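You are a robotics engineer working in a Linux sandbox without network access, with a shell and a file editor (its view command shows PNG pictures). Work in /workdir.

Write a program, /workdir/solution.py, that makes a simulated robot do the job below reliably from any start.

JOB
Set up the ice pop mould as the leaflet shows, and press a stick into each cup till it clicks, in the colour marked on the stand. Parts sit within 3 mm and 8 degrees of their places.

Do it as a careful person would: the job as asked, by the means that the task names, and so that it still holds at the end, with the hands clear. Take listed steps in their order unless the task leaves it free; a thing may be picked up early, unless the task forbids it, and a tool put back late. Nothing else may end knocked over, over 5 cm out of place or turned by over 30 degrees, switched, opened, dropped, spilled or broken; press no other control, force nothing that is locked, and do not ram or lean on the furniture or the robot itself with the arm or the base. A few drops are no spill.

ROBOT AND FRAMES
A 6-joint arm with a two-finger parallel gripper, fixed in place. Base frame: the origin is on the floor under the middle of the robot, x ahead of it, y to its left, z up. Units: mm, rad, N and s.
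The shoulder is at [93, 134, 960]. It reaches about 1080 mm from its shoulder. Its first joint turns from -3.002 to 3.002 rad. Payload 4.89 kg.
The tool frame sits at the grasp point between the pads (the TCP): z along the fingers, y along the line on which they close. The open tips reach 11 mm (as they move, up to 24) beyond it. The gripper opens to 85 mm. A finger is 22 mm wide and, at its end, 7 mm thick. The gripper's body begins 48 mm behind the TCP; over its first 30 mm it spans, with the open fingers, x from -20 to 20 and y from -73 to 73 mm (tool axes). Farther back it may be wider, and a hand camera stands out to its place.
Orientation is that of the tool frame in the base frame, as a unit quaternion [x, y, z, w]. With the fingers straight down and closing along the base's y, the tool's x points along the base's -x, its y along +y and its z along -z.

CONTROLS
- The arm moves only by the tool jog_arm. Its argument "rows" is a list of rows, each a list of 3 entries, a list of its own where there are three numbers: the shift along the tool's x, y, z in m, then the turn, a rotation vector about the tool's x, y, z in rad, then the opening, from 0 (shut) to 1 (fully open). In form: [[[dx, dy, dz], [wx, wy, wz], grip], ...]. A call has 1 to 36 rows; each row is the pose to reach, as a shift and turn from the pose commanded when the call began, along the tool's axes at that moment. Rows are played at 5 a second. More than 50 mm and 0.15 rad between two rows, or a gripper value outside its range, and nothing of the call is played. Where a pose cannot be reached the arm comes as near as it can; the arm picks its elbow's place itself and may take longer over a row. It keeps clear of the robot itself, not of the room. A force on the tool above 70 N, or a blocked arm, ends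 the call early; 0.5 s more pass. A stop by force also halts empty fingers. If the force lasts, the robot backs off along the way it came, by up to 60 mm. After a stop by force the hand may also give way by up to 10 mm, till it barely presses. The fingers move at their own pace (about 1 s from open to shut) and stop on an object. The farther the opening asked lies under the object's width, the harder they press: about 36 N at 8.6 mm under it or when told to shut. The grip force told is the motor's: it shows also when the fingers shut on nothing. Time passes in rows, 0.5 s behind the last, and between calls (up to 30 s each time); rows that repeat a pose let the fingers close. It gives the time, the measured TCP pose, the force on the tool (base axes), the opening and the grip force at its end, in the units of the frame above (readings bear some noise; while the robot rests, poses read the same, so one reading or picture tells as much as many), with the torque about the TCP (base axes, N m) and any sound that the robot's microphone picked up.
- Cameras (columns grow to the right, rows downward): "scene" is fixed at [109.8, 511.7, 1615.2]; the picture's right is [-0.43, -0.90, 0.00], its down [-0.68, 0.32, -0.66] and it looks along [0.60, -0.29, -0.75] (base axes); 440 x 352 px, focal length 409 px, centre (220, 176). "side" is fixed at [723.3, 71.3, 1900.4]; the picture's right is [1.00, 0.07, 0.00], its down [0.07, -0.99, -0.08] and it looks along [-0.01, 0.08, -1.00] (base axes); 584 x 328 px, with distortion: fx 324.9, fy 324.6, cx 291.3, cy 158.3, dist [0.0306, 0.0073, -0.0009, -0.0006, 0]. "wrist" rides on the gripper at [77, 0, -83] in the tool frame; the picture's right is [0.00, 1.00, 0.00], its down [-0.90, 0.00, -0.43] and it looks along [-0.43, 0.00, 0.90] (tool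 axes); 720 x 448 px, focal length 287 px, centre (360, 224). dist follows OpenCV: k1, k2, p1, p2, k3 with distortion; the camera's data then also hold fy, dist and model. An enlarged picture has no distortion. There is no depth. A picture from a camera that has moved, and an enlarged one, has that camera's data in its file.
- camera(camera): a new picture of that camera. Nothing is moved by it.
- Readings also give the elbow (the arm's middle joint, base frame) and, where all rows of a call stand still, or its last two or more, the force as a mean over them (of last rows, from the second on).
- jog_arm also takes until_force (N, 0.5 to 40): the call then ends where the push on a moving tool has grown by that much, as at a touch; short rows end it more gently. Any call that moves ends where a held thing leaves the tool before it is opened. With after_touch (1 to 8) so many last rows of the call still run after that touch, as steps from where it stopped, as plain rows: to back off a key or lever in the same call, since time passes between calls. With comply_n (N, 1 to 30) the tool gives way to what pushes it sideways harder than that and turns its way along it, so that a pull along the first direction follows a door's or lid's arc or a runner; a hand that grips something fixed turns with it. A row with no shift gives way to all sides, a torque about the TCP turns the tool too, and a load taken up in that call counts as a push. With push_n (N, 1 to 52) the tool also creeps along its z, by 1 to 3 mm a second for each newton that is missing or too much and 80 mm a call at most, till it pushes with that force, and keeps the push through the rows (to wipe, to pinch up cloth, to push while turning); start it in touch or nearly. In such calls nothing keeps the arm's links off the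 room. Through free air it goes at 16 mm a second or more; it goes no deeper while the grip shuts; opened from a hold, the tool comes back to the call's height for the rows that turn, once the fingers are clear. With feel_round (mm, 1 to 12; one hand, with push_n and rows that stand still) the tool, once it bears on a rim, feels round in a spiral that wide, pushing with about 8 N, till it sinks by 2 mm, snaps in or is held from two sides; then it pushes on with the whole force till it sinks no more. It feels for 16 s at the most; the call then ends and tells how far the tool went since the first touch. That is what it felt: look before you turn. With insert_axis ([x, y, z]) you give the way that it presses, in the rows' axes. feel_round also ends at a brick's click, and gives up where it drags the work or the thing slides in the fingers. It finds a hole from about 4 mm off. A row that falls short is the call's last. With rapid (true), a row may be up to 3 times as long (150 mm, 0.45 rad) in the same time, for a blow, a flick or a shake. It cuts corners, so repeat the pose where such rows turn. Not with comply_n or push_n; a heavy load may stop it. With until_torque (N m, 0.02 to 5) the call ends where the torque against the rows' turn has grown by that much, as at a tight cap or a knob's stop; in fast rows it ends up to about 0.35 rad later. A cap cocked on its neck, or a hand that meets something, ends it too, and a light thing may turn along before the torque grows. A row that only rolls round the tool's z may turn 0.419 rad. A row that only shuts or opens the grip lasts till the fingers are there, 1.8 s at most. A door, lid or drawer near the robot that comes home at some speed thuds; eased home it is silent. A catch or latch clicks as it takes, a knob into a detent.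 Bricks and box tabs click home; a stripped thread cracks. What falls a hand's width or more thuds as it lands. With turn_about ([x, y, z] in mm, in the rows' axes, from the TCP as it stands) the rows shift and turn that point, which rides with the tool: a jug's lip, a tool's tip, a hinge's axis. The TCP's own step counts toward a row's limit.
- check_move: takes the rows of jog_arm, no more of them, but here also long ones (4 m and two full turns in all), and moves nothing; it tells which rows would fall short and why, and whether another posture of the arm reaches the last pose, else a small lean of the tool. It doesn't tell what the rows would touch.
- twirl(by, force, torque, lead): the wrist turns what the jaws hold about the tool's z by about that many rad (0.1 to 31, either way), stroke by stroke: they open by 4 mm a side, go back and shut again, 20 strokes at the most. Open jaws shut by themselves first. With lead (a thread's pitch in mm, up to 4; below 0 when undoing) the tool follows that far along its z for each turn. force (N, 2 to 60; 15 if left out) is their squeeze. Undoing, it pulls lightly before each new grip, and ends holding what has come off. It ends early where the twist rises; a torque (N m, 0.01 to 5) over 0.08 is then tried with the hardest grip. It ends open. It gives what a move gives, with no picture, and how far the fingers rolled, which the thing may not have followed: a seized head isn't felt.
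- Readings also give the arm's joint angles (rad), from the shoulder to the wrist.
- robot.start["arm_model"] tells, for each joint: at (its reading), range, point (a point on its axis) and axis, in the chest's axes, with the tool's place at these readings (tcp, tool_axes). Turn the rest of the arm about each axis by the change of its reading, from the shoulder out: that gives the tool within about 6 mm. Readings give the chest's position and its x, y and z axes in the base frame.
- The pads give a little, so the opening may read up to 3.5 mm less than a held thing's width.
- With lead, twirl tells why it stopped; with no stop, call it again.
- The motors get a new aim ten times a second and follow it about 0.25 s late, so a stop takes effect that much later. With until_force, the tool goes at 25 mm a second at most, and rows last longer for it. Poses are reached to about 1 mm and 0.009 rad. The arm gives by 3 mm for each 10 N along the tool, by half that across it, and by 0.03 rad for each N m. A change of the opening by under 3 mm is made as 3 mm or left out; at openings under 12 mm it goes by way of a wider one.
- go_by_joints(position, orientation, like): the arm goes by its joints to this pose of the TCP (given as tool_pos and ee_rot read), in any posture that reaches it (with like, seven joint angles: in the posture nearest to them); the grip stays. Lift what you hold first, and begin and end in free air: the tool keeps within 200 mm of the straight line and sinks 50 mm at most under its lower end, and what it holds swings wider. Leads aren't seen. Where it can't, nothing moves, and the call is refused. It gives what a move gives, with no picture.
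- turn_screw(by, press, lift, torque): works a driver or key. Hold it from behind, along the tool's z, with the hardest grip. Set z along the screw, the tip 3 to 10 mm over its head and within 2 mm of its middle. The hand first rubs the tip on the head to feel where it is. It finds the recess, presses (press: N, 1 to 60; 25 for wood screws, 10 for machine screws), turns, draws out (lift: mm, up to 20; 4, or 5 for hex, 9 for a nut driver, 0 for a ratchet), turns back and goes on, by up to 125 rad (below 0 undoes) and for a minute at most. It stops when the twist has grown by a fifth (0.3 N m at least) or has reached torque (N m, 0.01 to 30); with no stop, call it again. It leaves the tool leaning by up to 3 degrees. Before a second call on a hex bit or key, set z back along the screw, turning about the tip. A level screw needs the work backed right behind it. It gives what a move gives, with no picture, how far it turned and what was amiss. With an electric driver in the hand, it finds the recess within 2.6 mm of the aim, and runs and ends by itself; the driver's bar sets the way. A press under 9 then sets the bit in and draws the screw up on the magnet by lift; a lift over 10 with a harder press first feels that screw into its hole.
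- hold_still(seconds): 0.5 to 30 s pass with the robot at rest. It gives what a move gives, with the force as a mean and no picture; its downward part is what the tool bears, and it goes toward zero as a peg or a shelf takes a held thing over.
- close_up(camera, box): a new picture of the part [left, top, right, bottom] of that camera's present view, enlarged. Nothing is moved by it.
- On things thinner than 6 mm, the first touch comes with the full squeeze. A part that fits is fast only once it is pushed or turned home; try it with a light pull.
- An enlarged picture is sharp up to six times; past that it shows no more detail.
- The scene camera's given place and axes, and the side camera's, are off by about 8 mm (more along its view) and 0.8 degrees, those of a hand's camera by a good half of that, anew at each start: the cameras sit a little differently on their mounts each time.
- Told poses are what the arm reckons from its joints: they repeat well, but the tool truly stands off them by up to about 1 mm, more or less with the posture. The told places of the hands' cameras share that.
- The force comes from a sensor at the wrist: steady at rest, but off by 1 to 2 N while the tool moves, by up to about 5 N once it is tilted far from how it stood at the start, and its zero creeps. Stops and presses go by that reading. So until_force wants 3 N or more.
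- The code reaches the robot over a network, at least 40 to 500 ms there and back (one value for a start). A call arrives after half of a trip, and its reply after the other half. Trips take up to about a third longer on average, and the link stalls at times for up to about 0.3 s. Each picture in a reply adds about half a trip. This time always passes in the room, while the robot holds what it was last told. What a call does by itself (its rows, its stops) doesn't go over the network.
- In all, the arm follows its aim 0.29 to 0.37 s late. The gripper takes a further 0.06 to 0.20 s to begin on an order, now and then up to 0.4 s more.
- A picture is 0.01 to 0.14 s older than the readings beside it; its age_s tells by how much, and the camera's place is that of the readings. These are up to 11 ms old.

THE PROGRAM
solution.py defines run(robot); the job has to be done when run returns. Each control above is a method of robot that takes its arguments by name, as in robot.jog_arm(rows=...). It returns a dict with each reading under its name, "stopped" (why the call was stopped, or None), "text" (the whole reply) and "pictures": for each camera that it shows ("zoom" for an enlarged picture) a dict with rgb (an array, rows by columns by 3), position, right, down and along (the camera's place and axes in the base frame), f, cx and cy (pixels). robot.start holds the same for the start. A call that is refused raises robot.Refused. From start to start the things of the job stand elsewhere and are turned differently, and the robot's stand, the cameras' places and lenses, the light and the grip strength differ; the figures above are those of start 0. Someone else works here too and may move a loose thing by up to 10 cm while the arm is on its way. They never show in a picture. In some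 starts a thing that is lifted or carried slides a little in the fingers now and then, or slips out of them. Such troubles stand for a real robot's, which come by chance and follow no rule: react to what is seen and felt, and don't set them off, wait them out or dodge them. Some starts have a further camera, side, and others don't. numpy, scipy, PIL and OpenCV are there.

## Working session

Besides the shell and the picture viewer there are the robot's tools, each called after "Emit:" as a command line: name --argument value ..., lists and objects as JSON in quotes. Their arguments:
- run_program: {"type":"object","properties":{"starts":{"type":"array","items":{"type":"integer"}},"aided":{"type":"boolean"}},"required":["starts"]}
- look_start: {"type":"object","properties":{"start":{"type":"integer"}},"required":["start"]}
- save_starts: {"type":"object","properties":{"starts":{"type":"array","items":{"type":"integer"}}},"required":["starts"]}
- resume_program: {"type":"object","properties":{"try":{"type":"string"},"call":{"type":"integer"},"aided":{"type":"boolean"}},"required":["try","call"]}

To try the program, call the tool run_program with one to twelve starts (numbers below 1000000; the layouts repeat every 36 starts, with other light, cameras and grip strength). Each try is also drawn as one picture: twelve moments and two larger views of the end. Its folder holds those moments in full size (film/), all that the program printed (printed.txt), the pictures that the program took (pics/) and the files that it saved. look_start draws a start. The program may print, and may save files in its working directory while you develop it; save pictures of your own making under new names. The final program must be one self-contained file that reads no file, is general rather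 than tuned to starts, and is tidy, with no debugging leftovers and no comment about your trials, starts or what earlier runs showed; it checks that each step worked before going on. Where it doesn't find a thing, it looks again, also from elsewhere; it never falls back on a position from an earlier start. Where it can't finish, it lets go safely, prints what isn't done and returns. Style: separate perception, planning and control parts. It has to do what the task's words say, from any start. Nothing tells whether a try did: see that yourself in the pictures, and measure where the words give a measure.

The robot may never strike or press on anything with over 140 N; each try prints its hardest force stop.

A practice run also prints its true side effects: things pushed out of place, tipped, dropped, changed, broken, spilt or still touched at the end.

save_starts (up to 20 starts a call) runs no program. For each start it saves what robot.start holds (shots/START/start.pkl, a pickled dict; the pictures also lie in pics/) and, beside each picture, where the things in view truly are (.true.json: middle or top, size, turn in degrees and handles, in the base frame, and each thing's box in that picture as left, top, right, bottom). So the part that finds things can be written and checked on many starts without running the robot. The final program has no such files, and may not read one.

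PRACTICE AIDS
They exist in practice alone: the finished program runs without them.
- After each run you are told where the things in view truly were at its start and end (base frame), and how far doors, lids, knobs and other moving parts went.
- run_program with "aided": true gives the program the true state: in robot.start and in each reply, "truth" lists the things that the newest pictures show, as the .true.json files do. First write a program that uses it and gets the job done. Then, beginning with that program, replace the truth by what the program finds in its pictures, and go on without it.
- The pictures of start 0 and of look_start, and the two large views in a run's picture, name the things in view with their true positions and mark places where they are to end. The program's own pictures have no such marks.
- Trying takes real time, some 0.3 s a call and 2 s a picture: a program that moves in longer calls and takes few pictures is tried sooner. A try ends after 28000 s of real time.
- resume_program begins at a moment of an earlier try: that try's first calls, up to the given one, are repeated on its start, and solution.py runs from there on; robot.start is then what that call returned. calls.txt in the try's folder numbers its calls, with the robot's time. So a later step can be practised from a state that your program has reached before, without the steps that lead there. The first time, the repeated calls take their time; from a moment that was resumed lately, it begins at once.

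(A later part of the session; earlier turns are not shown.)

```bash
cd /workdir && cat src/c_fit.py src/d_find.py
```

```text
# ======================================================================================
# Perception: pictures, and the fitting of shapes to them
# ======================================================================================

TABLE_COLOUR = np.array([125.0, 112.0, 88.0])   # colours are scaled so that the table reads this
STICK_TINTS = ("red", "yellow", "green")
CELL = 3                                        # pixels to one cell of a depth picture
PALM_SLOPE = 0.69                               # the hand camera's rays below this meet the palm


def ramp(value, low, high):
    return np.clip((value - low) / (high - low), 0, 1)


def tint_maps(rgb):
    """For each colour of the job, how well each pixel agrees with it, from 0 to 1."""
    r, g, b = np.moveaxis(cv2.GaussianBlur(rgb, (0, 0), 0.6), -1, 0)
    total = r + g + b + 1
    u, v = (r - g) / total, (b - (r + g) / 2) / total
    lit = ramp(total, 35, 60)
    red = ramp(u + 1.1 * v, -0.02, 0.04) * ramp(u, 0.08, 0.13) * ramp(-v - 0.3 * u, 0, 0.03)
    brown = ramp(-v - 0.9 * u, -0.02, 0.01) * ramp(-v - 1.8 * u, 0.09, 0.06)
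    maps = dict(
        red=red,
        yellow=ramp(-v - 1.8 * u, 0.055, 0.11) * ramp(u, 0, 0.04),
        green=ramp(-u, 0.02, 0.07) * ramp(-v, 0.02, 0.05),
        blue=ramp(v, 0.03, 0.1) * ramp(-u, 0.015, 0.05),
        white=ramp(v, -0.078, -0.058) * ramp(v, 0.07, 0.04) * ramp(abs(u), 0.05, 0.035) * ramp(total, 110, 170),
        wood=brown * ramp(u, 0.08, 0.11),
        table=brown * ramp(u, 0.12, 0.1) * ramp(u, 0.005, 0.02) * ramp(-v, 0.055, 0.07))
    return {name: (lit * value).astype(np.float32) for name, value in maps.items()}


def sample(image, pixels):
    """Bilinear look-up of an array of pixel positions."""
    flat = np.reshape(pixels, (-1, 2)).astype(np.float32) - 0.5
    padded = np.resize(flat, (len(flat) // 1024 + 1, 1024, 2))
    values = cv2.remap(image, padded, None, cv2.INTER_LINEAR, borderMode=cv2.BORDER_REPLICATE)
    return values.reshape((-1,) + image.shape[2:])[:len(flat)].reshape(pixels.shape[:-1] + image.shape[2:])


def told_camera(picture):
    axes = np.column_stack([picture["right"], picture["down"], picture["along"]])
    return pose(picture["position"], Rotation.from_matrix(axes).as_matrix())


class Lens:
    """What the pictures of one camera share: how it sits off its told place, and its colour cast."""

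    def __init__(self):
        self.mount = np.eye(4)
        self.gain = np.ones(3)


class View:
    """One picture. The gripper's opening is given for pictures that show the hand."""

    def __init__(self, picture, frame, lens, opening=None):
        self.rgb, self.lens, self.opening = picture["rgb"], lens, opening
        self.focal, self.centre = picture["f"], np.array([picture["cx"], picture["cy"]], float)
        self.size = np.array(self.rgb.shape[1::-1])
        self.told = invert(frame) @ told_camera(picture)
        self.slack = np.eye(4)
        self._tints = (None, None)

    @property
    def camera(self):
        return self.told @ self.lens.mount @ self.slack

    @property
    def tool(self):
        return self.told @ invert(CAMERA_IN_TOOL)

    def soft(self):
        return cv2.GaussianBlur(np.sqrt(self.rgb.astype(np.float32) + 8), (0, 0), 0.8)

    @property
    def tints(self):
        if self._tints[0] is not self.lens.gain:
            self._tints = self.lens.gain, tint_maps((self.rgb * self.lens.gain).astype(np.float32))
        return self._tints[1]

    def project(self, points):
        local = apply(invert(self.camera), points)
        depth = local[..., 2]
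        return local[..., :2] * (self.focal / np.maximum(depth, 1))[..., None] + self.centre, depth

    def rays(self, pixels):
        """Directions in the camera's axes, scaled to a depth of one."""
        return np.concatenate([(pixels - self.centre) / self.focal, np.ones(pixels.shape[:-1] + (1,))], -1)

    def depths(self, bodies, blank=()):
        """A coarse depth picture of the hand and the bodies. Blank bodies hide all on their rays."""
        columns, rows = self.size // CELL + 1
        result = np.full((rows, columns), 1e4, np.float32)
        rays = self.rays((np.moveaxis(np.mgrid[:rows, :columns][::-1], 0, -1) + 0.5) * CELL)
        for body in list(bodies) + list(blank):
            camera = invert(body.pose) @ self.camera
            for solid in body.shape.solids:
                cells = self.project(apply(body.pose, solid.points))[0] / CELL
                left, top = np.clip(cells.min(0), 0, (columns, rows)).astype(int)
                right, bottom = np.clip(cells.max(0) + 1, 0, (columns, rows)).astype(int)
                part = result[top:bottom, left:right]
                if part.size:
                    points = apply(camera, rays[top:bottom, left:right].reshape(-1, 3))
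                    depth = solid.entry(camera[:3, 3], points).reshape(part.shape)
                    np.minimum(part, np.where(np.isfinite(depth) & (body in blank), 0, depth), out=part)
        if self.opening is not None:
            hand = np.full_like(result, 1e4)
            balls = np.vstack(hand_balls(float(round(self.opening))))
            pixels, depth = self.project(apply(self.tool, balls[:, :3]))
            hand[rays[..., 1] > PALM_SLOPE] = 0
            for i in np.argsort(-depth):
                if depth[i] > 2 * balls[i, 3]:
                    size = 1.15 * balls[i, 3] * self.focal / depth[i] / CELL + 0.5
                    cv2.circle(hand, (pixels[i] / CELL).astype(int), int(size), float(depth[i] - balls[i, 3]), -1)
            result = np.minimum(result, hand)
        return cv2.erode(result, np.ones((3, 3), np.uint8))

    def sight(self, points, depths, border=0):
        """The pixels of points, and whether each is in plain view."""
        pixels, depth = self.project(points)
        inside = np.clip(pixels, border, self.size - 1 - border)
        cells = (inside / CELL).astype(int)
        seen = (inside == pixels).all(-1) & (depth > 20) & (depth < depths[cells[..., 1], cells[..., 0]] + 4)
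        return inside, seen


class Evidence:
    """What several views say about where a colour is. Bodies hide what lies behind them; blank
    ones, which account for the colour where they are seen, also what lies before them."""

    def __init__(self, views, tint, bodies=(), blank=()):
        others = [body for body in bodies if body not in blank]
        self.tint = tint
        self.views = [(view, view.depths(others, blank)) for view in views]

    def at(self, points):
        """For each point, the sum of the agreement and the number of views that see it."""
        agreement, count = np.zeros((2,) + points.shape[:-1], np.float32)
        for view, depths in self.views:
            pixels, seen = view.sight(points, depths)
            pixels = pixels.astype(int)
            agreement += seen * view.tints[self.tint][pixels[..., 1], pixels[..., 0]]
            count += seen
        return agreement, count

    def score(self, poses, probes):
        agreement, count = self.at(apply(poses, probes))
        return (agreement - 0.55 * count).mean(1)


def scatter(poses, spread, random):
    """The poses, each shifted and turned at random in its own axes."""
    steps = random.normal(size=(len(poses), 6)) * spread
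    moves = np.tile(np.eye(4), (len(poses), 1, 1))
    moves[:, :3, :3], moves[:, :3, 3] = Rotation.from_rotvec(steps[:, 3:]).as_matrix(), steps[:, :3]
    return poses @ moves


def search(score, poses, spread, rounds=12, kept=24, tried=400):
    """The best-scoring pose, found by breeding from the best of the given ones."""
    random = np.random.default_rng(0)
    for scale in np.geomspace(1, 0.1, rounds):
        best = poses[np.argsort(-score(poses))[:kept]]
        poses = np.concatenate([best, scatter(best[np.arange(tried) % len(best)], scale * np.array(spread), random)])
    return poses[np.argmax(score(poses))]


@dataclass
class EdgeMatch:
    """Edge points of a body (in its frame and in the camera's) and the picture's edges beside them."""
    points: np.ndarray
    in_camera: np.ndarray
    slopes: np.ndarray      # how the offset in pixels changes as the point moves, in the camera's axes
    offsets: np.ndarray     # pixels from the point to the picture's edge
    weights: np.ndarray
    found: np.ndarray       # whether a fitting edge lies right at the point


def match_edges(view, body, depths, reach):
    """Looks across each visible edge of the body, as far as reach, for an edge in the picture."""
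    to_camera = invert(view.camera) @ body.pose
    eye, edges = invert(to_camera)[:3, 3], body.shape.edges
    facing = np.einsum("ij,ikj->ik", eye - edges[:, 0], edges[:, 2:]) > 0
    outline = facing[:, 0] != facing[:, 1]
    crease = facing.all(1) & (np.sum(edges[:, 2] * edges[:, 3], 1) < 0.5)
    keep = np.flatnonzero(np.where(body.shape.is_mouth, facing[:, 0], outline | crease))
    keep = keep[view.sight(apply(body.pose, edges[keep, 0]), depths, border=6)[1]]
    keep = keep[body.at(np.eye(4)).entry(eye, edges[keep, 0], grow=-0.3) > 0.995]
    if not len(keep):
        return None
    edges, outline = edges[keep], outline[keep]
    points = apply(to_camera, edges[:, 0])
    pixels, scale = view.project(apply(body.pose, edges[:, 0]))[0], view.focal / points[:, 2]
    outward = np.cross(edges[:, 1], edges[:, 0] - eye)
    outward *= np.sign(np.sum(outward * (edges[:, 2] + edges[:, 3]), 1))[:, None]
    normals = unit((outward @ to_camera[:3, :3].T)[:, :2])

    span = int(max(2, reach * np.median(scale)))
    steps = np.arange(-span - 3, span + 4.0)
    across = pixels[:, None] + steps[:, None] * normals[:, None]
    tangents = (normals[:, ::-1] * (1, -1))[:, None]
    profile = sum(sample(view.soft, across + along * tangents) for along in (-1.5, 0, 1.5)) / 3
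    strength = np.linalg.norm(profile[:, 2:] - profile[:, :-2], axis=2)
    before, middle, after = strength[:, 1:-3], strength[:, 2:-2], strength[:, 3:-1]
    tint = sample(view.tints[body.tint], across)
    inner = np.maximum(tint[:, :-6], tint[:, 1:-5])
    outer = np.minimum(tint[:, 5:-1], tint[:, 6:])
    fitting = np.where(outline[:, None], 0.2 + 0.4 * inner + 0.6 * np.maximum(inner - outer, 0),
                       0.3 + 0.5 * np.maximum(inner, outer))
    steps = steps[3:-3]
    merit = ((middle >= before) & (middle >= after) & (middle > 0.3)) * np.sqrt(middle) * fitting
    best = np.arange(len(keep)), np.argmax(merit * np.exp(-0.5 * (steps / (0.8 * span)) ** 2), 1)
    bend = np.minimum(before[best] - 2 * middle[best] + after[best], -1e-6)
    offsets = steps[best[1]] + np.clip(0.5 * (before[best] - after[best]) / bend, -0.5, 0.5)
    weights = np.minimum(merit[best], 1) / (1 + (offsets / (0.3 * span)) ** 2) / (1 + (0.15 * scale) ** 2)
    slopes = np.column_stack([normals, -np.sum(normals * points[:, :2], 1) / points[:, 2]]) * scale[:, None]
    found = (merit[best] > 0.35) * np.exp(-0.5 * (offsets / (0.7 + 0.4 * scale)) ** 2)
    return EdgeMatch(edges[:, 0], points, slopes, offsets, weights, found)


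MOUNT_DOUBT = np.array([5, 5, 6, 0.008, 0.008, 0.008])
VIEW_DOUBT = np.array([1, 1, 1, 0.003, 0.003, 0.003])
FREE = np.array([8, 8, 8, 0.3, 0.3, 0.3])
FLAT = np.array([8, 8, 0.1, 0.0005, 0.0005, 0.1])
EDGE_NOISE = 1.5


def fit(views, doubts, others=(), reaches=(4, 3, 2, 1.5, 1, 1), slack=0, riders=()):
    """Moves bodies till their edges lie on those in the views.

    doubts maps each body to how far it may be off its present pose (shift and turn, own axes).
    Riders move as one with the first of these bodies. With slack, the camera's mount is found
    as well, and each view may be off by about that much.
    Returns, for each body, the share of its visible edge points that lie on an edge, and their number.
    """
    leaders = list(doubts)
    members = {body: (index, np.eye(4)) for index, body in enumerate(leaders)}
    members.update({rider: (0, invert(leaders[0].pose) @ rider.pose) for rider in riders})
    unknowns = [(body, "pose", body.pose.copy(), doubts[body]) for body in leaders]
    if slack:
        unknowns += [(views[0].lens, "mount", np.eye(4), MOUNT_DOUBT)]
        unknowns += [(view, "slack", np.eye(4), slack * VIEW_DOUBT) for view in views]
    slots = np.arange(6 * len(unknowns)).reshape(-1, 6)
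    depths = {}
    for view in views:
        layers = {None: view.depths(others), **{body: view.depths([body]) for body in members if len(members) > 1}}
        for body in members:
            depths[view, body] = np.min([layer for other, layer in layers.items() if other is not body], axis=0)
    for reach in reaches:
        stiffness = np.concatenate([np.asarray(doubt, float) ** -2 for *_, doubt in unknowns])
        normal = np.diag(stiffness)
        pull = -stiffness * np.concatenate([step_between(prior, getattr(owner, name))
                                            for owner, name, prior, _ in unknowns])
        found = {body: [] for body in members}
        for (v, view), (body, (index, offset)) in itertools.product(enumerate(views), members.items()):
            match = match_edges(view, body, depths[view, body], reach)
            if match is None:
                continue
            slopes = match.slopes @ view.camera[:3, :3].T @ leaders[index].pose[:3, :3]
            jacobian, used = np.hstack([slopes, np.cross(apply(offset, match.points), slopes)]), slots[index]
            if slack:
                of_camera = -np.hstack([match.slopes, np.cross(match.in_camera, match.slopes)])
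                jacobian = np.hstack([jacobian, of_camera, of_camera])
                used = slots[[index, len(leaders), len(leaders) + 1 + v]].ravel()
            weighted = jacobian.T * match.weights / EDGE_NOISE ** 2
            normal[np.ix_(used, used)] += weighted @ jacobian
            pull[used] += weighted @ match.offsets
            found[body].extend(match.found)
        for (owner, name, *_), step in zip(unknowns, np.linalg.solve(normal, pull).reshape(-1, 6)):
            setattr(owner, name, getattr(owner, name) @ nudge(step))
        for rider in riders:
            rider.pose = leaders[0].pose @ members[rider][1]
    return {body: (float(np.mean(values)) if values else 0.0, len(values)) for body, values in found.items()}
# ======================================================================================
# Perception: finding the things
# ======================================================================================

SHAPES = dict(stand=STAND, rail=RAIL, cup=CUP, stick=STICK)
RAIL_STARTS = [shift(x, y, REST_TOP + RAIL_HALF[2]) for x, y in RAIL_RESTS]
STAND_START = shift(z=BOARD_TOP)
LEAST_EDGES = dict(stand=0.45, rail=0.5, cup=0.55, stick=0.45)    # share of an outline that has to be seen
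VOXEL = 6.0
AREA = (-640, 640), (-230, 560)     # the part of the table that is searched, in x and y


def grid(*ranges, step):
    return np.stack(np.meshgrid(*[np.arange(low, high, step) for low, high in ranges], indexing="ij"), -1)


def board_scorer(views):
    """Scores poses of the board by its rack, and by the rails and the stand on it."""
    blue, wood, white = (Evidence(views, tint) for tint in ("blue", "wood", "white"))
    rails = np.vstack([apply(start, RAIL.probes) for start in RAIL_STARTS])
    beside = np.vstack([apply(start, RAIL.probes[:18:2] * (1.15, 1.7, 1)) for start in RAIL_STARTS])
    stand = apply(STAND_START, STAND.probes[::2])
    return lambda poses: (blue.score(poses, rails) - 0.5 * blue.score(poses, beside)
                          + 0.5 * wood.score(poses, BOARD.probes) + 0.2 * white.score(poses, stand))


def locate_board(view):
    """The board's rough pose from one wide picture, or None. Each blue patch is tried as a rail."""
    _, _, sizes, centres = cv2.connectedComponentsWithStats((view.tints["blue"] > 0.5).astype(np.uint8))
    patches = [i for i in 1 + np.argsort(-sizes[1:, cv2.CC_STAT_AREA])[:10] if sizes[i, cv2.CC_STAT_AREA] > 25]
    turns = np.array([turn(yaw * Z) for yaw in rad(np.arange(0, 360, 5))])
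    turns = np.concatenate([turns @ invert(start) @ shift(x) for start in RAIL_STARTS for x in (-50, 0, 50)])
    eye, rays = view.camera[:3, 3], view.rays(centres[patches]) @ view.camera[:3, :3].T
    seeds = [pose(eye + ray * (height - eye[2]) / ray[2]) @ turns
             for ray in rays[rays[:, 2] < -0.2] for height in np.arange(550, min(1000, eye[2] - 150), 30)]
    if not seeds:
        return None
    score = board_scorer([view])
    best = search(score, np.concatenate(seeds), (20, 20, 25, 0, 0, 0.06), rounds=8, kept=60, tried=900)
    seeds = [pose(share * (eye - best[:3, 3]) + x * best[:3, 0]) @ best
             for share in np.linspace(-0.1, 0.2, 31) for x in range(-60, 61, 15)]
    best = search(score, np.array(seeds), (10, 10, 10, 0, 0, 0.03))
    return best if score(best[None])[0] > 0.4 else None


def table_colour(views):
    """The colour of the bare table round the board."""
    places = grid((-400, 400), (-150, 250), (0, 1), step=12.0).reshape(-1, 3)
    places = places[(places[:, 1] < BOARD_Y[0] - 25) | (places[:, 1] > BOARD_Y[1] + 35)]
    sights = [(view, *view.sight(places, view.depths(()))) for view in views]
    return np.median(np.vstack([sample(view.rgb, pixels[seen]) for view, pixels, seen in sights]), axis=0)


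def calibrate(views):
    """Fits the board, the stand, the rails and the camera's mount. Returns the bodies that fit."""
    board_pose = search(board_scorer(views), np.eye(4)[None], (15, 15, 10, 0, 0, 0.04))
    board = Body("board", BOARD, board_pose, "wood")
    bodies = [board, Body("stand", STAND, board_pose @ STAND_START, "white")]
    bodies += [Body("rail", RAIL, board_pose @ start, "blue") for start in RAIL_STARTS]
    for view in views:
        seen_at = search(board_scorer([view]), board_pose[None], (6, 6, 0, 0, 0, 0), rounds=5, tried=150)
        view.slack = invert(view.told) @ board_pose @ invert(seen_at) @ view.told
    for slack, reaches in ((8, (10, 9, 7, 5, 4, 3)), (1, (8, 6, 4, 3)), (0.3, (4, 4, 3, 3)), (0.3, (3, 2, 2, 1.5))):
        doubt = (0.05, 0.05, 0.05, 1e-4, 1e-4, 1e-4) if slack > 1 else (8, 8, 8, 1e-4, 1e-4, 0.05)
        quality = fit(views, dict.fromkeys(bodies, doubt), reaches=reaches, slack=slack)
    return [body for body in bodies if quality[body][0] > 0.4]


def label_of(stand):
    return Body("label", LABEL, stand.pose)


def read_label(views, stand, bodies):
    """The colour marked on the stand for each column of cups, or None where the bodies hide it."""
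    patch = grid((-15, 16), (-64, -63), (LABEL_HEIGHT - 3, LABEL_HEIGHT + 4), step=3.0).reshape(-1, 3)
    places = apply(stand.pose, patch + np.outer(CUP_XS, X)[:, None])
    facing = [view for view in views if unit(apply(invert(stand.pose), view.camera[:3, 3]) + 64 * Y)[1] < -0.3]
    shares = []
    for tint in STICK_TINTS:
        agreement, count = Evidence(facing, tint, bodies).at(places)
        shares.append(agreement.sum(1) / np.maximum(count.sum(1), 8))
    return [STICK_TINTS[np.argmax(column)] if column.max() > 0.5 else None for column in np.array(shares).T]


def table_front(views):
    """The line of the table's front edge, from where the table's colour is seen."""
    places = grid(*AREA, (0, 1), step=10.0)[:, :, 0]
    agreement, count = Evidence(views, "table").at(places)
    bare = ndimage.binary_opening((agreement > 1.5) & (agreement > 0.9 * count), np.ones((2, 2)))
    sides = ConvexHull(cv2.boxPoints(cv2.minAreaRect(places[bare, :2].astype(np.float32)))).equations
    return sides[np.argmin(sides[:, 1])]


def over_table(points, front):
    return points[..., :2] @ front[:2] + front[2] < -8


def seed_poses(kind, place, random, count=1500):
    """Poses in which a thing of this kind might have the given place near its middle."""
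    turns = Rotation.random(count, random_state=random).as_matrix()
    level = np.arange(count) < (count if kind in ("rail", "stand") else count // 5)
    turns[level] = Rotation.from_rotvec(np.outer(random.uniform(0, 2 * np.pi, level.sum()), Z)).as_matrix()
    centre, spread = dict(stand=((0, 0, 20), (40, 30, 5)), rail=((0, 0, 0), (50, 8, 3)),
                          cup=((0, 0, 50), (4, 4, 16)), stick=((0, 0, 10), (3, 3, 9)))[kind]
    poses = np.tile(np.eye(4), (count, 1, 1))
    poses[:, :3, :3] = turns
    poses[:, :3, 3] = place - np.einsum("nij,nj->ni", turns, random.normal(centre, spread, (count, 3)))
    return poses


def best_pose(evidence, kind, seeds):
    """The pose, near the seeds, at which the views best show the thing; it may not cut the table."""
    probes = SHAPES[kind].probes
    tilt = 0 if kind in ("rail", "stand") else 0.2

    def score(poses):
        sunk = np.maximum(-apply(poses, probes)[..., 2].min(1), 0)
        return evidence.score(poses, probes) - 0.03 * sunk

    return search(score, seeds, (4, 4, 5, tilt, tilt, 0.4 if kind == "stick" else 0.1))


def refine(views, body, others, doubt=FREE, reaches=(4, 3, 2, 1.5, 1, 1)):
    """Fits one body's edges, a stick from several turns about its axis. Returns the fit's quality."""
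    rolls = rad([0, 45, 90, 135]) if body.kind == "stick" and doubt[5] >= FREE[5] else [0]
    starts = [body.pose]
    if body.kind == "cup":
        doubt = (*doubt[:5], 1e-4)
    if len(rolls) > 1 and rad(6) < tilt_of(body.pose) < rad(45):
        starts.append(pose(apply(body.pose, 15 * Z) - 15 * Z, axes_from(Z, body.pose[:3, 0])))
    trials = [body.at(start @ turn(roll * Z)) for start in starts for roll in rolls]
    results = [fit(views, {trial: doubt}, others, reaches)[trial] for trial in trials]
    best = max(range(len(trials)), key=lambda i: results[i][0])
    body.pose = trials[best].pose
    return results[best]


def shown_share(evidence, body):
    """How much of what can be seen of the body has its colour, and how much can be seen."""
    agreement, count = evidence.at(apply(body.pose, body.shape.probes))
    return (agreement.sum() + 0.6) / (count.sum() + 1), count.mean()


def confirm(views, body, others, doubt=FREE, or_at=()):
    """Fits a body to the views, where it is thought to be or at other likely poses.
    Tells whether they show it there. If not, it stays as it was."""
    trials = [body.at(guess) for guess in (body.pose, *or_at)]
    (edges, count), trial = max(((refine(views, trial, others, doubt), trial) for trial in trials),
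                                key=lambda result: result[0][0])
    share, _ = shown_share(Evidence(views, body.tint, others), trial)
    if edges > LEAST_EDGES[body.kind] and count >= 12 and share > 1.1 - edges:
        body.pose = trial.pose
        return True
    return False


def is_missing(views, body, others):
    """Whether the views look well at the body's place and do not show its colour there."""
    share, sightings = shown_share(Evidence(views, body.tint, others), body)
    return sightings > 0.5 and share < 0.35


def find_parts(views, kind, tint, wanted, known, front):
    """Finds up to so many further things of one kind and colour, the plainest first."""
    places = grid(AREA[0], (AREA[1][0], 380), (2, 150), step=VOXEL)
    open_places = over_table(places, front)
    random, found = np.random.default_rng(1), []
    for _ in range(wanted + 8):
        if len(found) >= wanted:
            break
        alike = [body for body in known + found if body.tint == tint or body.kind == "label" and kind == "stick"]
        evidence = Evidence(views, tint, known + found, alike)
        agreement, count = evidence.at(places[open_places])
        filled = np.zeros(open_places.shape, np.float32)
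        filled[open_places] = ramp(agreement / np.maximum(count, 2), 0.55, 0.95) * ramp(count, -1, 4)
        open_places &= filled > 0
        blobs = ndimage.gaussian_filter(filled, 1.0)
        if kind == "cup":
            blobs = ndimage.gaussian_filter(filled, 1.5) - 1.3 * ndimage.gaussian_filter(filled, 5.0)
        if blobs.max() < 0.15:
            break
        peak = places[np.unravel_index(np.argmax(blobs), blobs.shape)]
        body = Body(kind, SHAPES[kind], best_pose(evidence, kind, seed_poses(kind, peak, random)), tint)
        edges, _ = refine(views, body, known + found)
        share, sightings = shown_share(evidence, body)
        if edges > LEAST_EDGES[kind] and share > 0.75 and sightings > 0.7:
            found.append(body)
        else:
            open_places &= np.linalg.norm(places - peak, axis=-1) > 35
    return found


class Heap:
    """Things of unknown shape, kept as the distance to them from each point of a grid."""
    STEP = 10.0

    def __init__(self, places, filled):
        self.origin, self.points = places[0, 0, 0], places[filled]
        self.distances = ndimage.distance_transform_edt(~filled) * self.STEP - self.STEP / 2
        self.low, self.high = self.points.min(0) - self.STEP / 2, self.points.max(0) + self.STEP / 2
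        self.points = np.array([self.low, self.high])

    def gap(self, points):
        cells = ((points - self.origin) / self.STEP).T
        return ndimage.map_coordinates(self.distances, cells, order=1, mode="nearest")


def find_clutter(views, known, front):
    """Whatever else stands on the table, up to the height at which some view sees past it."""
    places = grid(*AREA, (5, 340), step=Heap.STEP)
    evidence = Evidence(views, "table", known, blank=known)
    agreement, count = evidence.at(places)
    covered = over_table(places[:, :, 0], front) & (count[:, :, 0] > 0) & (agreement[:, :, 0] < 0.3)
    patches, count = ndimage.label(ndimage.binary_opening(covered, np.ones((3, 3))))
    levels = places.shape[2]
    heights = np.logical_and.accumulate(agreement < 0.5, axis=2).sum(2) * (patches > 0)
    for patch in (patches == number + 1 for number in range(count)):
        measured = heights[patch][heights[patch] < levels]
        low = len(measured) > 0.6 * patch.sum()
        heights[patch] = np.minimum(heights[patch], np.percentile(measured, 80)) if low else levels
    filled = np.arange(levels) < heights[..., None]
    return [Body("clutter", Shape(plain=[Heap(places, filled)]), np.eye(4))] if filled.any() else []
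```

```bash
cd /workdir && cat src/e_scene.py src/f_space.py src/i_survey.py
```

```text
# ======================================================================================
# Perception: the scene as a whole
# ======================================================================================

PARTS = [("rail", "blue", 2)] + [("stick", tint, 2) for tint in STICK_TINTS] + [("cup", "white", 6)]
NEAR_LEVEL = np.array([4, 4, 1.5, 0.002, 0.002, 0.04])


def levelled(T, height):
    return pose((*T[:2, 3], height), turn(yaw_of(T) * Z)[:3, :3])


class Scene:
    """What is known to be on the table, and how far the mould is built."""

    def __init__(self, seats, board, stand, rails, front):
        self.seats, self.board, self.stand, self.front = seats, board, stand, front
        self.loose, self.clutter = list(rails), []
        self.marks = [None] * len(CUP_XS)

    @property
    def seated(self):
        return [seat.part for seat in self.seats if seat.part]

    def things(self, *without):
        bodies = [self.board, self.stand, label_of(self.stand)] + self.seated + self.loose
        return [body for body in bodies if body not in without]

    def obstacles(self, *without):
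        return self.things(*without) + self.clutter

    def put_in(self, part, seat):
        self.loose.remove(part)
        seat.part, part.pose = part, self.stand.pose @ seat.place

    def refit_board(self, views):
        self.board.pose = levelled(self.board.pose, 0)
        fit(views, {self.board: FLAT}, self.things(self.board))

    def refit_mould(self, views):
        """Fits the stand together with all that is seated in it; tells whether it was seen there."""
        before, members = self.stand.pose, [self.stand] + self.seated
        self._put_stand(levelled(before, BOARD_TOP))
        quality = fit(views, {self.stand: NEAR_LEVEL}, self.things(*members), riders=self.seated).values()
        seen = sum(share * count for share, count in quality) > 0.45 * max(sum(count for _, count in quality), 30)
        if not seen:
            self._put_stand(before)
        return seen

    def _put_stand(self, new_pose):
        self.stand.pose = new_pose
        for seat in self.seats:
            if seat.part:
                seat.part.pose = new_pose @ seat.place

    def _find_stand(self, views):
        for stand in find_parts(views, "stand", "white", 1, [self.board], self.front):
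            self._put_stand(stand.pose @ turn(np.pi * Z * (stand.pose[0, 0] < 0)))

    def _check(self, views, seat):
        """Counts a seat as empty again if its part is gone or does not sit right."""
        others, trial = self.things(seat.part), seat.part.at(seat.part.pose)
        if confirm(views, trial, others):
            if not seat.fits(trial, self.stand):
                self.loose.append(trial)
                seat.part = None
        elif is_missing(views, trial, others):
            seat.part = None

    def update(self, views):
        """Brings all that is known up to date from a set of overviews."""
        self.refit_board(views)
        if not self.refit_mould(views):
            self._find_stand(views)
            self.refit_mould(views)
        for seat in reversed(self.seats):
            if seat.part and not any(other.part and seat in other.supports for other in self.seats):
                self._check(views, seat)
        self.loose = [part for part in self.loose if confirm(views, part, self.things(part))]
        for kind, tint, number in PARTS:
            wanted = number - sum(part.tint == tint for part in self.seated + self.loose)
            self.loose += find_parts(views, kind, tint, wanted, self.things(), self.front)
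        seen = read_label(views, self.stand, self.seated + self.loose)
        self.marks = [old or new for old, new in zip(self.marks, seen)]
        self.clutter = find_clutter(views, self.things(), self.front)


# ======================================================================================
# Planning: where the arm can go
# ======================================================================================

class Kinematics:
    """The six-joint arm, solved in closed form for the elbow-up posture."""

    def __init__(self, start):
        model = start["arm_model"]
        points = np.array(model["point"]) + start["chest position"]
        axes = np.array(model["axis"])
        tcp = np.array(model["tcp"]) + start["chest position"]
        self.origin = points[0]
        self.upper = np.linalg.norm(np.cross(points[3] - points[1], axes[1]))
        self.fore = np.linalg.norm(np.cross(points[4] - points[3], axes[1]))
        self.side = (points[5] - points[0]) @ axes[1]
        self.wrist = abs((points[6] - points[5]) @ axes[5])
        self.hand = (tcp - points[5]) @ axes[6]
        self.limits = np.delete(np.array(model["range"]), 2, axis=0)

    def _directions(self, first):
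        zero = np.zeros_like(first)
        return (np.stack([np.cos(first), np.sin(first), zero], -1),
                np.stack([-np.sin(first), np.cos(first), zero], -1))

    def forward(self, joints):
        """Tool poses in the base frame, and the places of the arm's joints."""
        q = np.atleast_2d(joints)
        out, across = self._directions(q[:, 0])
        sin, cos = (lambda a: np.sin(a)[:, None]), (lambda a: np.cos(a)[:, None])
        fore_angle = q[:, 1] + q[:, 2]
        pitch = fore_angle - q[:, 3]
        elbow = self.origin + self.upper * (sin(q[:, 1]) * out + cos(q[:, 1]) * Z)
        wrist = elbow + self.fore * (sin(fore_angle) * out + cos(fore_angle) * Z)
        link = cos(pitch) * out - sin(pitch) * Z
        z = (-cos(pitch) * Z - sin(pitch) * out) * sin(q[:, 4]) + across * cos(q[:, 4])
        x = -link * cos(q[:, 5]) - np.cross(z, link) * sin(q[:, 5])
        knuckle = wrist + self.side * across
        centre = knuckle + self.wrist * link
        poses = np.tile(np.eye(4), (len(q), 1, 1))
        poses[:, :3] = np.stack([x, np.cross(z, x), z, centre + self.hand * z], -1)
        return poses, (elbow, wrist, knuckle, centre)

    def inverse(self, poses):
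        """Joint angles for tool poses in the base frame; NaN where out of reach."""
        poses = np.reshape(poses, (-1, 4, 4))
        x, z = poses[:, :3, 0], poses[:, :3, 2]
        centre = poses[:, :3, 3] - self.hand * z - self.origin
        dot = lambda a, b: np.sum(a * b, -1)
        with np.errstate(invalid="ignore", divide="ignore"):
            first = (np.arctan2(centre[:, 1], centre[:, 0])
                     - np.arcsin(self.side / np.hypot(centre[:, 0], centre[:, 1])))
            out, across = self._directions(first)
            fifth = np.arccos(np.clip(dot(z, across), -1, 1))
            pitch = np.arctan2(-dot(z, out), -z[:, 2])
            link = np.cos(pitch)[:, None] * out - np.sin(pitch)[:, None] * Z
            sixth = np.arctan2(-dot(x, np.cross(z, link)), -dot(x, link))
            wrist = centre - self.wrist * link
            ahead, up = dot(wrist, out), wrist[:, 2]
            elbow = np.arccos((ahead ** 2 + up ** 2 - self.upper ** 2 - self.fore ** 2)
                              / (2 * self.upper * self.fore))
            second = np.arctan2(ahead, up) - np.arctan2(self.fore * np.sin(elbow),
                                                        self.upper + self.fore * np.cos(elbow))
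        return np.stack([first, second, elbow, second + elbow - pitch, fifth, sixth], -1)


JOINT_MARGINS = np.array([0.1, 0.1, 0.12, 0.08, 0.1, 0.07])
WRIST_MARGIN = 0.3      # keeps the fifth joint off its singular position
FAR = 40.0              # gaps are not measured beyond this


class Space:
    """What the arm can reach and what it would touch. Poses are in the board's frame."""

    def __init__(self, start):
        self.kinematics = Kinematics(start)
        self.frame = np.eye(4)

    @property
    def shoulder(self):
        return apply(invert(self.frame), self.kinematics.origin)

    def joints(self, tools):
        return self.kinematics.inverse(self.frame @ np.asarray(tools))

    def tools(self, joints):
        return invert(self.frame) @ self.kinematics.forward(joints)[0]

    def allowed(self, joints, share=1.0):
        low, high = self.kinematics.limits.T
        inside = (joints > low + share * JOINT_MARGINS) & (joints < high - share * JOINT_MARGINS)
        return inside.all(-1) & (np.sin(joints[..., 4]) > share * WRIST_MARGIN)

    def _balls(self, joints, opening, load):
        """Centres and radii of balls round hand, load and arm, and the hand's gap to the forearm."""
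        tools, places = self.kinematics.forward(joints)
        elbow, wrist, knuckle, centre = places
        pads, rest = hand_balls(float(opening))
        hand = np.vstack([pads, rest + (0, 0, 0, 2.0)] + ([] if load is None else [load]))
        centres, radii = [apply(tools, hand[:, :3])], [hand[:, 3]]
        across, z = unit(knuckle - wrist), tools[:, :3, 2]
        for a, b, count, radius in ((elbow, elbow + 140 * across, 3, 68), (elbow, wrist, 11, 48),
                                    (wrist - 5 * across, knuckle, 5, 48), (knuckle, centre, 4, 48),
                                    (centre - 12 * z, centre + 90 * z, 4, 46)):
            centres.append(np.linspace(a, b, count, axis=1))
            radii.append(np.full(count, radius))
        big = hand[:, 3] > 9
        apart = np.linalg.norm(centres[0][:, big, None] - centres[2][:, None], axis=-1).min(-1)
        own_gap = (apart - hand[big, 3]).min(-1) - 60
        return apply(invert(self.frame), np.concatenate(centres, 1)), np.concatenate(radii), own_gap

    def gaps(self, joints, opening, bodies, load=None):
        """For each posture, the least gap to the table, to the arm itself and to each body."""
        openings = np.broadcast_to(np.round(opening), len(joints))
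        result = np.empty((len(joints), 2 + len(bodies)))
        for value in np.unique(openings):
            centres, radii, own_gap = self._balls(joints[openings == value], value, load)
            result[openings == value] = np.column_stack([(centres[..., 2] - radii).min(1), own_gap,
                                                         ball_gaps(centres, radii, bodies)])
        return result.clip(max=FAR)

    def along(self, first, last, straight):
        """Closely spaced postures between two others, with the TCP on a line or left to swing."""
        ends = self.tools([first, last])
        count = int(max(distance(*ends) / 8, np.abs(last - first).max() / 0.04)) + 2
        joints = np.linspace(first, last, count)
        if straight:
            tools = self.tools(joints)
            tools[:, :3, 3] = line(ends[0, :3, 3], ends[1, :3, 3], count)
            joints = self.joints(tools)
            if not self.allowed(joints[1:-1], 0.5).all() or np.abs(np.diff(joints, axis=0)).max() > 0.2:
                return None
        return joints

    def raised(self, tool, height):
        """The posture with the tool at least this high, drawn toward the robot if need be."""
        if tool[2, 3] >= height:
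            return self.joints(tool)[0]
        inward = unit((self.shoulder - tool[:3, 3]) * (1, 1, 0))
        tools = [pose((height - tool[2, 3]) * Z + pull * inward) @ tool for pull in range(0, 240, 15)]
        joints = self.joints(tools)
        joints = joints[self.allowed(joints) & (abs(joints[:, 5] - self.joints(tool)[0, 5]) < 1)]
        return joints[0] if len(joints) else None

    def route(self, start, goal, opening, bodies, load=None, room=20.0):
        """The lowest clear path from one tool pose to another, or None. An empty hand travels high."""
        ends = self.joints([start, goal])
        if not np.isfinite(ends).all():
            return None
        at_ends = (self.gaps(ends, opening, bodies, load) - 1.5).clip(max=3)
        heights = (0, 110, 140, 170, 210, 260, 330, 420)[2 * (load is None and distance(start, goal) > 100):]
        for straight, height in sorted(itertools.product((True, False), heights),
                                       key=lambda option: option[1] + 120 * (not option[0])):
            stops = [ends[0], self.raised(start, height), self.raised(goal, height), ends[1]]
            if any(stop is None for stop in stops):
                continue
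            legs = [self.along(a, b, straight) for a, b in zip(stops, stops[1:])]
            if any(leg is None for leg in legs):
                continue
            joints = np.vstack(legs)
            tools = self.tools(joints)
            aside = np.linalg.norm(tools[:, None, :2, 3] - np.array([start, goal])[:, :2, 3], axis=-1)
            needed = (at_ends + 0.25 * aside[..., None]).min(1).clip(max=room)
            if (self.gaps(joints, opening, bodies, load) >= needed).all():
                return tools
        return None


def ball_gaps(centres, radii, bodies):
    """The least gap between each set of balls and each body, up to FAR."""
    result = np.full((len(centres), len(bodies)), FAR)
    top = max((apply(body.pose, body.shape.corners)[:, 2].max() for body in bodies), default=0)
    sets, balls = np.nonzero(centres[..., 2] - radii < top + FAR)
    points, sizes = centres[sets, balls], radii[balls]

    def box_gap(places, low, high):
        return np.linalg.norm(np.maximum(np.maximum(low - places, places - high), 0), axis=1)

    for column, body in enumerate(bodies):
        corners = apply(body.pose, body.shape.corners)
        near = np.flatnonzero(box_gap(points, corners.min(0), corners.max(0)) - sizes < FAR)
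        local = apply(invert(body.pose), points[near])
        for solid in body.shape.solids:
            gap = box_gap(local, solid.low, solid.high) - sizes[near]
            close = gap < FAR / 2
            gap[close] = np.maximum(solid.gap(local[close]) - sizes[near][close],
                                    np.where(gap[close] > -sizes[near][close], gap[close], -np.inf))
            np.minimum.at(result[:, column], sets[near], gap)
    return result


def aimed(eye, target, roll):
    """The tool pose whose camera, at the eye, sees the target a little above the fingers."""
    camera = pose(eye, axes_from(np.subtract(target, eye), np.cross(-Z, heading(roll))))
    return camera @ turn(-0.2 * X) @ invert(CAMERA_IN_TOOL)


def overview_pose(space, eye, target, roll):
    """A reachable tool pose as near as can be to a wanted view."""
    inward = unit((space.shoulder - eye) * (1, 1, 0))
    tools = np.array([aimed(eye + pull * inward, target, roll + rad(extra))
                      for pull in range(0, 400, 20) for extra in (0, 15, -15, 30, -30)])
    tools = tools[space.allowed(space.joints(tools), 1.5)]
    return tools[0] if len(tools) else None


# ======================================================================================
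# Control: looking round
# ======================================================================================

# Each overview: where the camera stands, what it looks at, and which way is up in the picture.
OVERVIEWS = [((-330, -140, 400), (-300, 20, 0), 90), ((0, -250, 330), (0, 0, 30), 90),
             ((290, -160, 400), (280, 10, 0), 90), ((250, 60, 400), (300, 40, 0), 0),
             ((60, 190, 400), (140, 50, 0), -40), ((-250, 170, 400), (-230, 30, 0), 200),
             ((-40, 0, 420), (-40, 40, 0), 140)]
FIRST_LOOKS = [((-40, -120, 540), (0, 30, 0), 90), ((-200, -160, 560), (-60, 30, 0), 90)]
# Until the table has been seen, the arm keeps out of these boxes: the work, and all behind it.
UNSEEN = [Body("unseen", Shape(plain=[box((-500, 500), (-180, 300), (0, 150)),
                                      box((-500, 500), (300, 700), (0, 330))]), np.eye(4))]


class Surveyor:
    """Finds the board, sets the frame on it, and takes overviews of the table."""

    def __init__(self, arm):
        self.arm, self.space = arm, arm.space
        self.rounds = 0

    def _views_from(self, viewpoints, obstacles, offset=(0, 0, 0)):
        views = []
        for eye, target, roll in viewpoints:
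            tool = overview_pose(self.space, np.add(eye, offset), target, rad(roll))
            path = None if tool is None else self.space.route(self.arm.pose, tool, self.arm.opening, obstacles)
            if path is not None and self.arm.follow(path):
                views.append(self.arm.look())
        return views

    def _reframe(self, board_pose, views, bodies=()):
        self.space.frame = self.space.frame @ board_pose
        for view in views:
            view.told = invert(board_pose) @ view.told
        for body in bodies:
            body.pose = invert(board_pose) @ body.pose

    def _glances(self):
        """The pictures given at the start; then new ones, with the hand raised and swung to both sides."""
        yield [View(picture, np.eye(4), Lens()) for picture in self.arm.robot.start["pictures"].values()]
        raised = self.space.joints(shift(z=150) @ self.arm.pose)[0]
        for swing in (0.0, 0.5, -0.5, 1.0, -1.0):
            path = self.space.route(self.arm.pose, self.space.tools(raised + swing * np.eye(6)[0])[0], FULL_OPENING, [])
            if path is not None and self.arm.follow(path):
                yield [self.arm.look()]

    def _find_board(self):
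        """Sets the frame roughly on the board."""
        for views in self._glances():
            found = [board for board in map(locate_board, views) if board is not None]
            if found:
                break
        else:
            raise Setback("the board is not to be seen")
        self._reframe(found[np.argmax(board_scorer(views)(np.array(found)))], views)
        higher = max(self.arm.pose[2, 3] + 130 - FIRST_LOOKS[0][0][2], 0)
        looks = self._views_from(FIRST_LOOKS, [], (0, 0, higher))
        seeds = [shift(*place) for place in grid((-150, 151), (-150, 151), (-120, 151), step=20.0).reshape(-1, 3)]
        board = search(board_scorer(looks), np.array(seeds), (12, 12, 12, 0, 0, 0.05))
        self._reframe(board, [])

    def first_survey(self, seats):
        self._find_board()
        views = self._views_from(OVERVIEWS, UNSEEN)
        if len(views) < 3:
            raise Setback("the table cannot be looked over")
        self.arm.lens.gain = TABLE_COLOUR / table_colour(views)
        bodies = calibrate(views)
        if not bodies or bodies[0].kind != "board":
            raise Setback("the board does not look as it should")
        self._reframe(levelled(bodies[0].pose, bodies[0].pose[2, 3]), views, bodies)
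        stands = [body for body in bodies if body.kind == "stand"] + [Body("stand", STAND, STAND_START, "white")]
        scene = Scene(seats, bodies[0], stands[0], [body for body in bodies if body.kind == "rail"], table_front(views))
        scene.update(views)
        return scene

    def survey(self, scene):
        """Looks the table over anew, from slightly other places each time."""
        self.rounds += 1
        scene.update(self._views_from(OVERVIEWS, scene.obstacles() + UNSEEN, 35 * heading(2.4 * self.rounds)))
```

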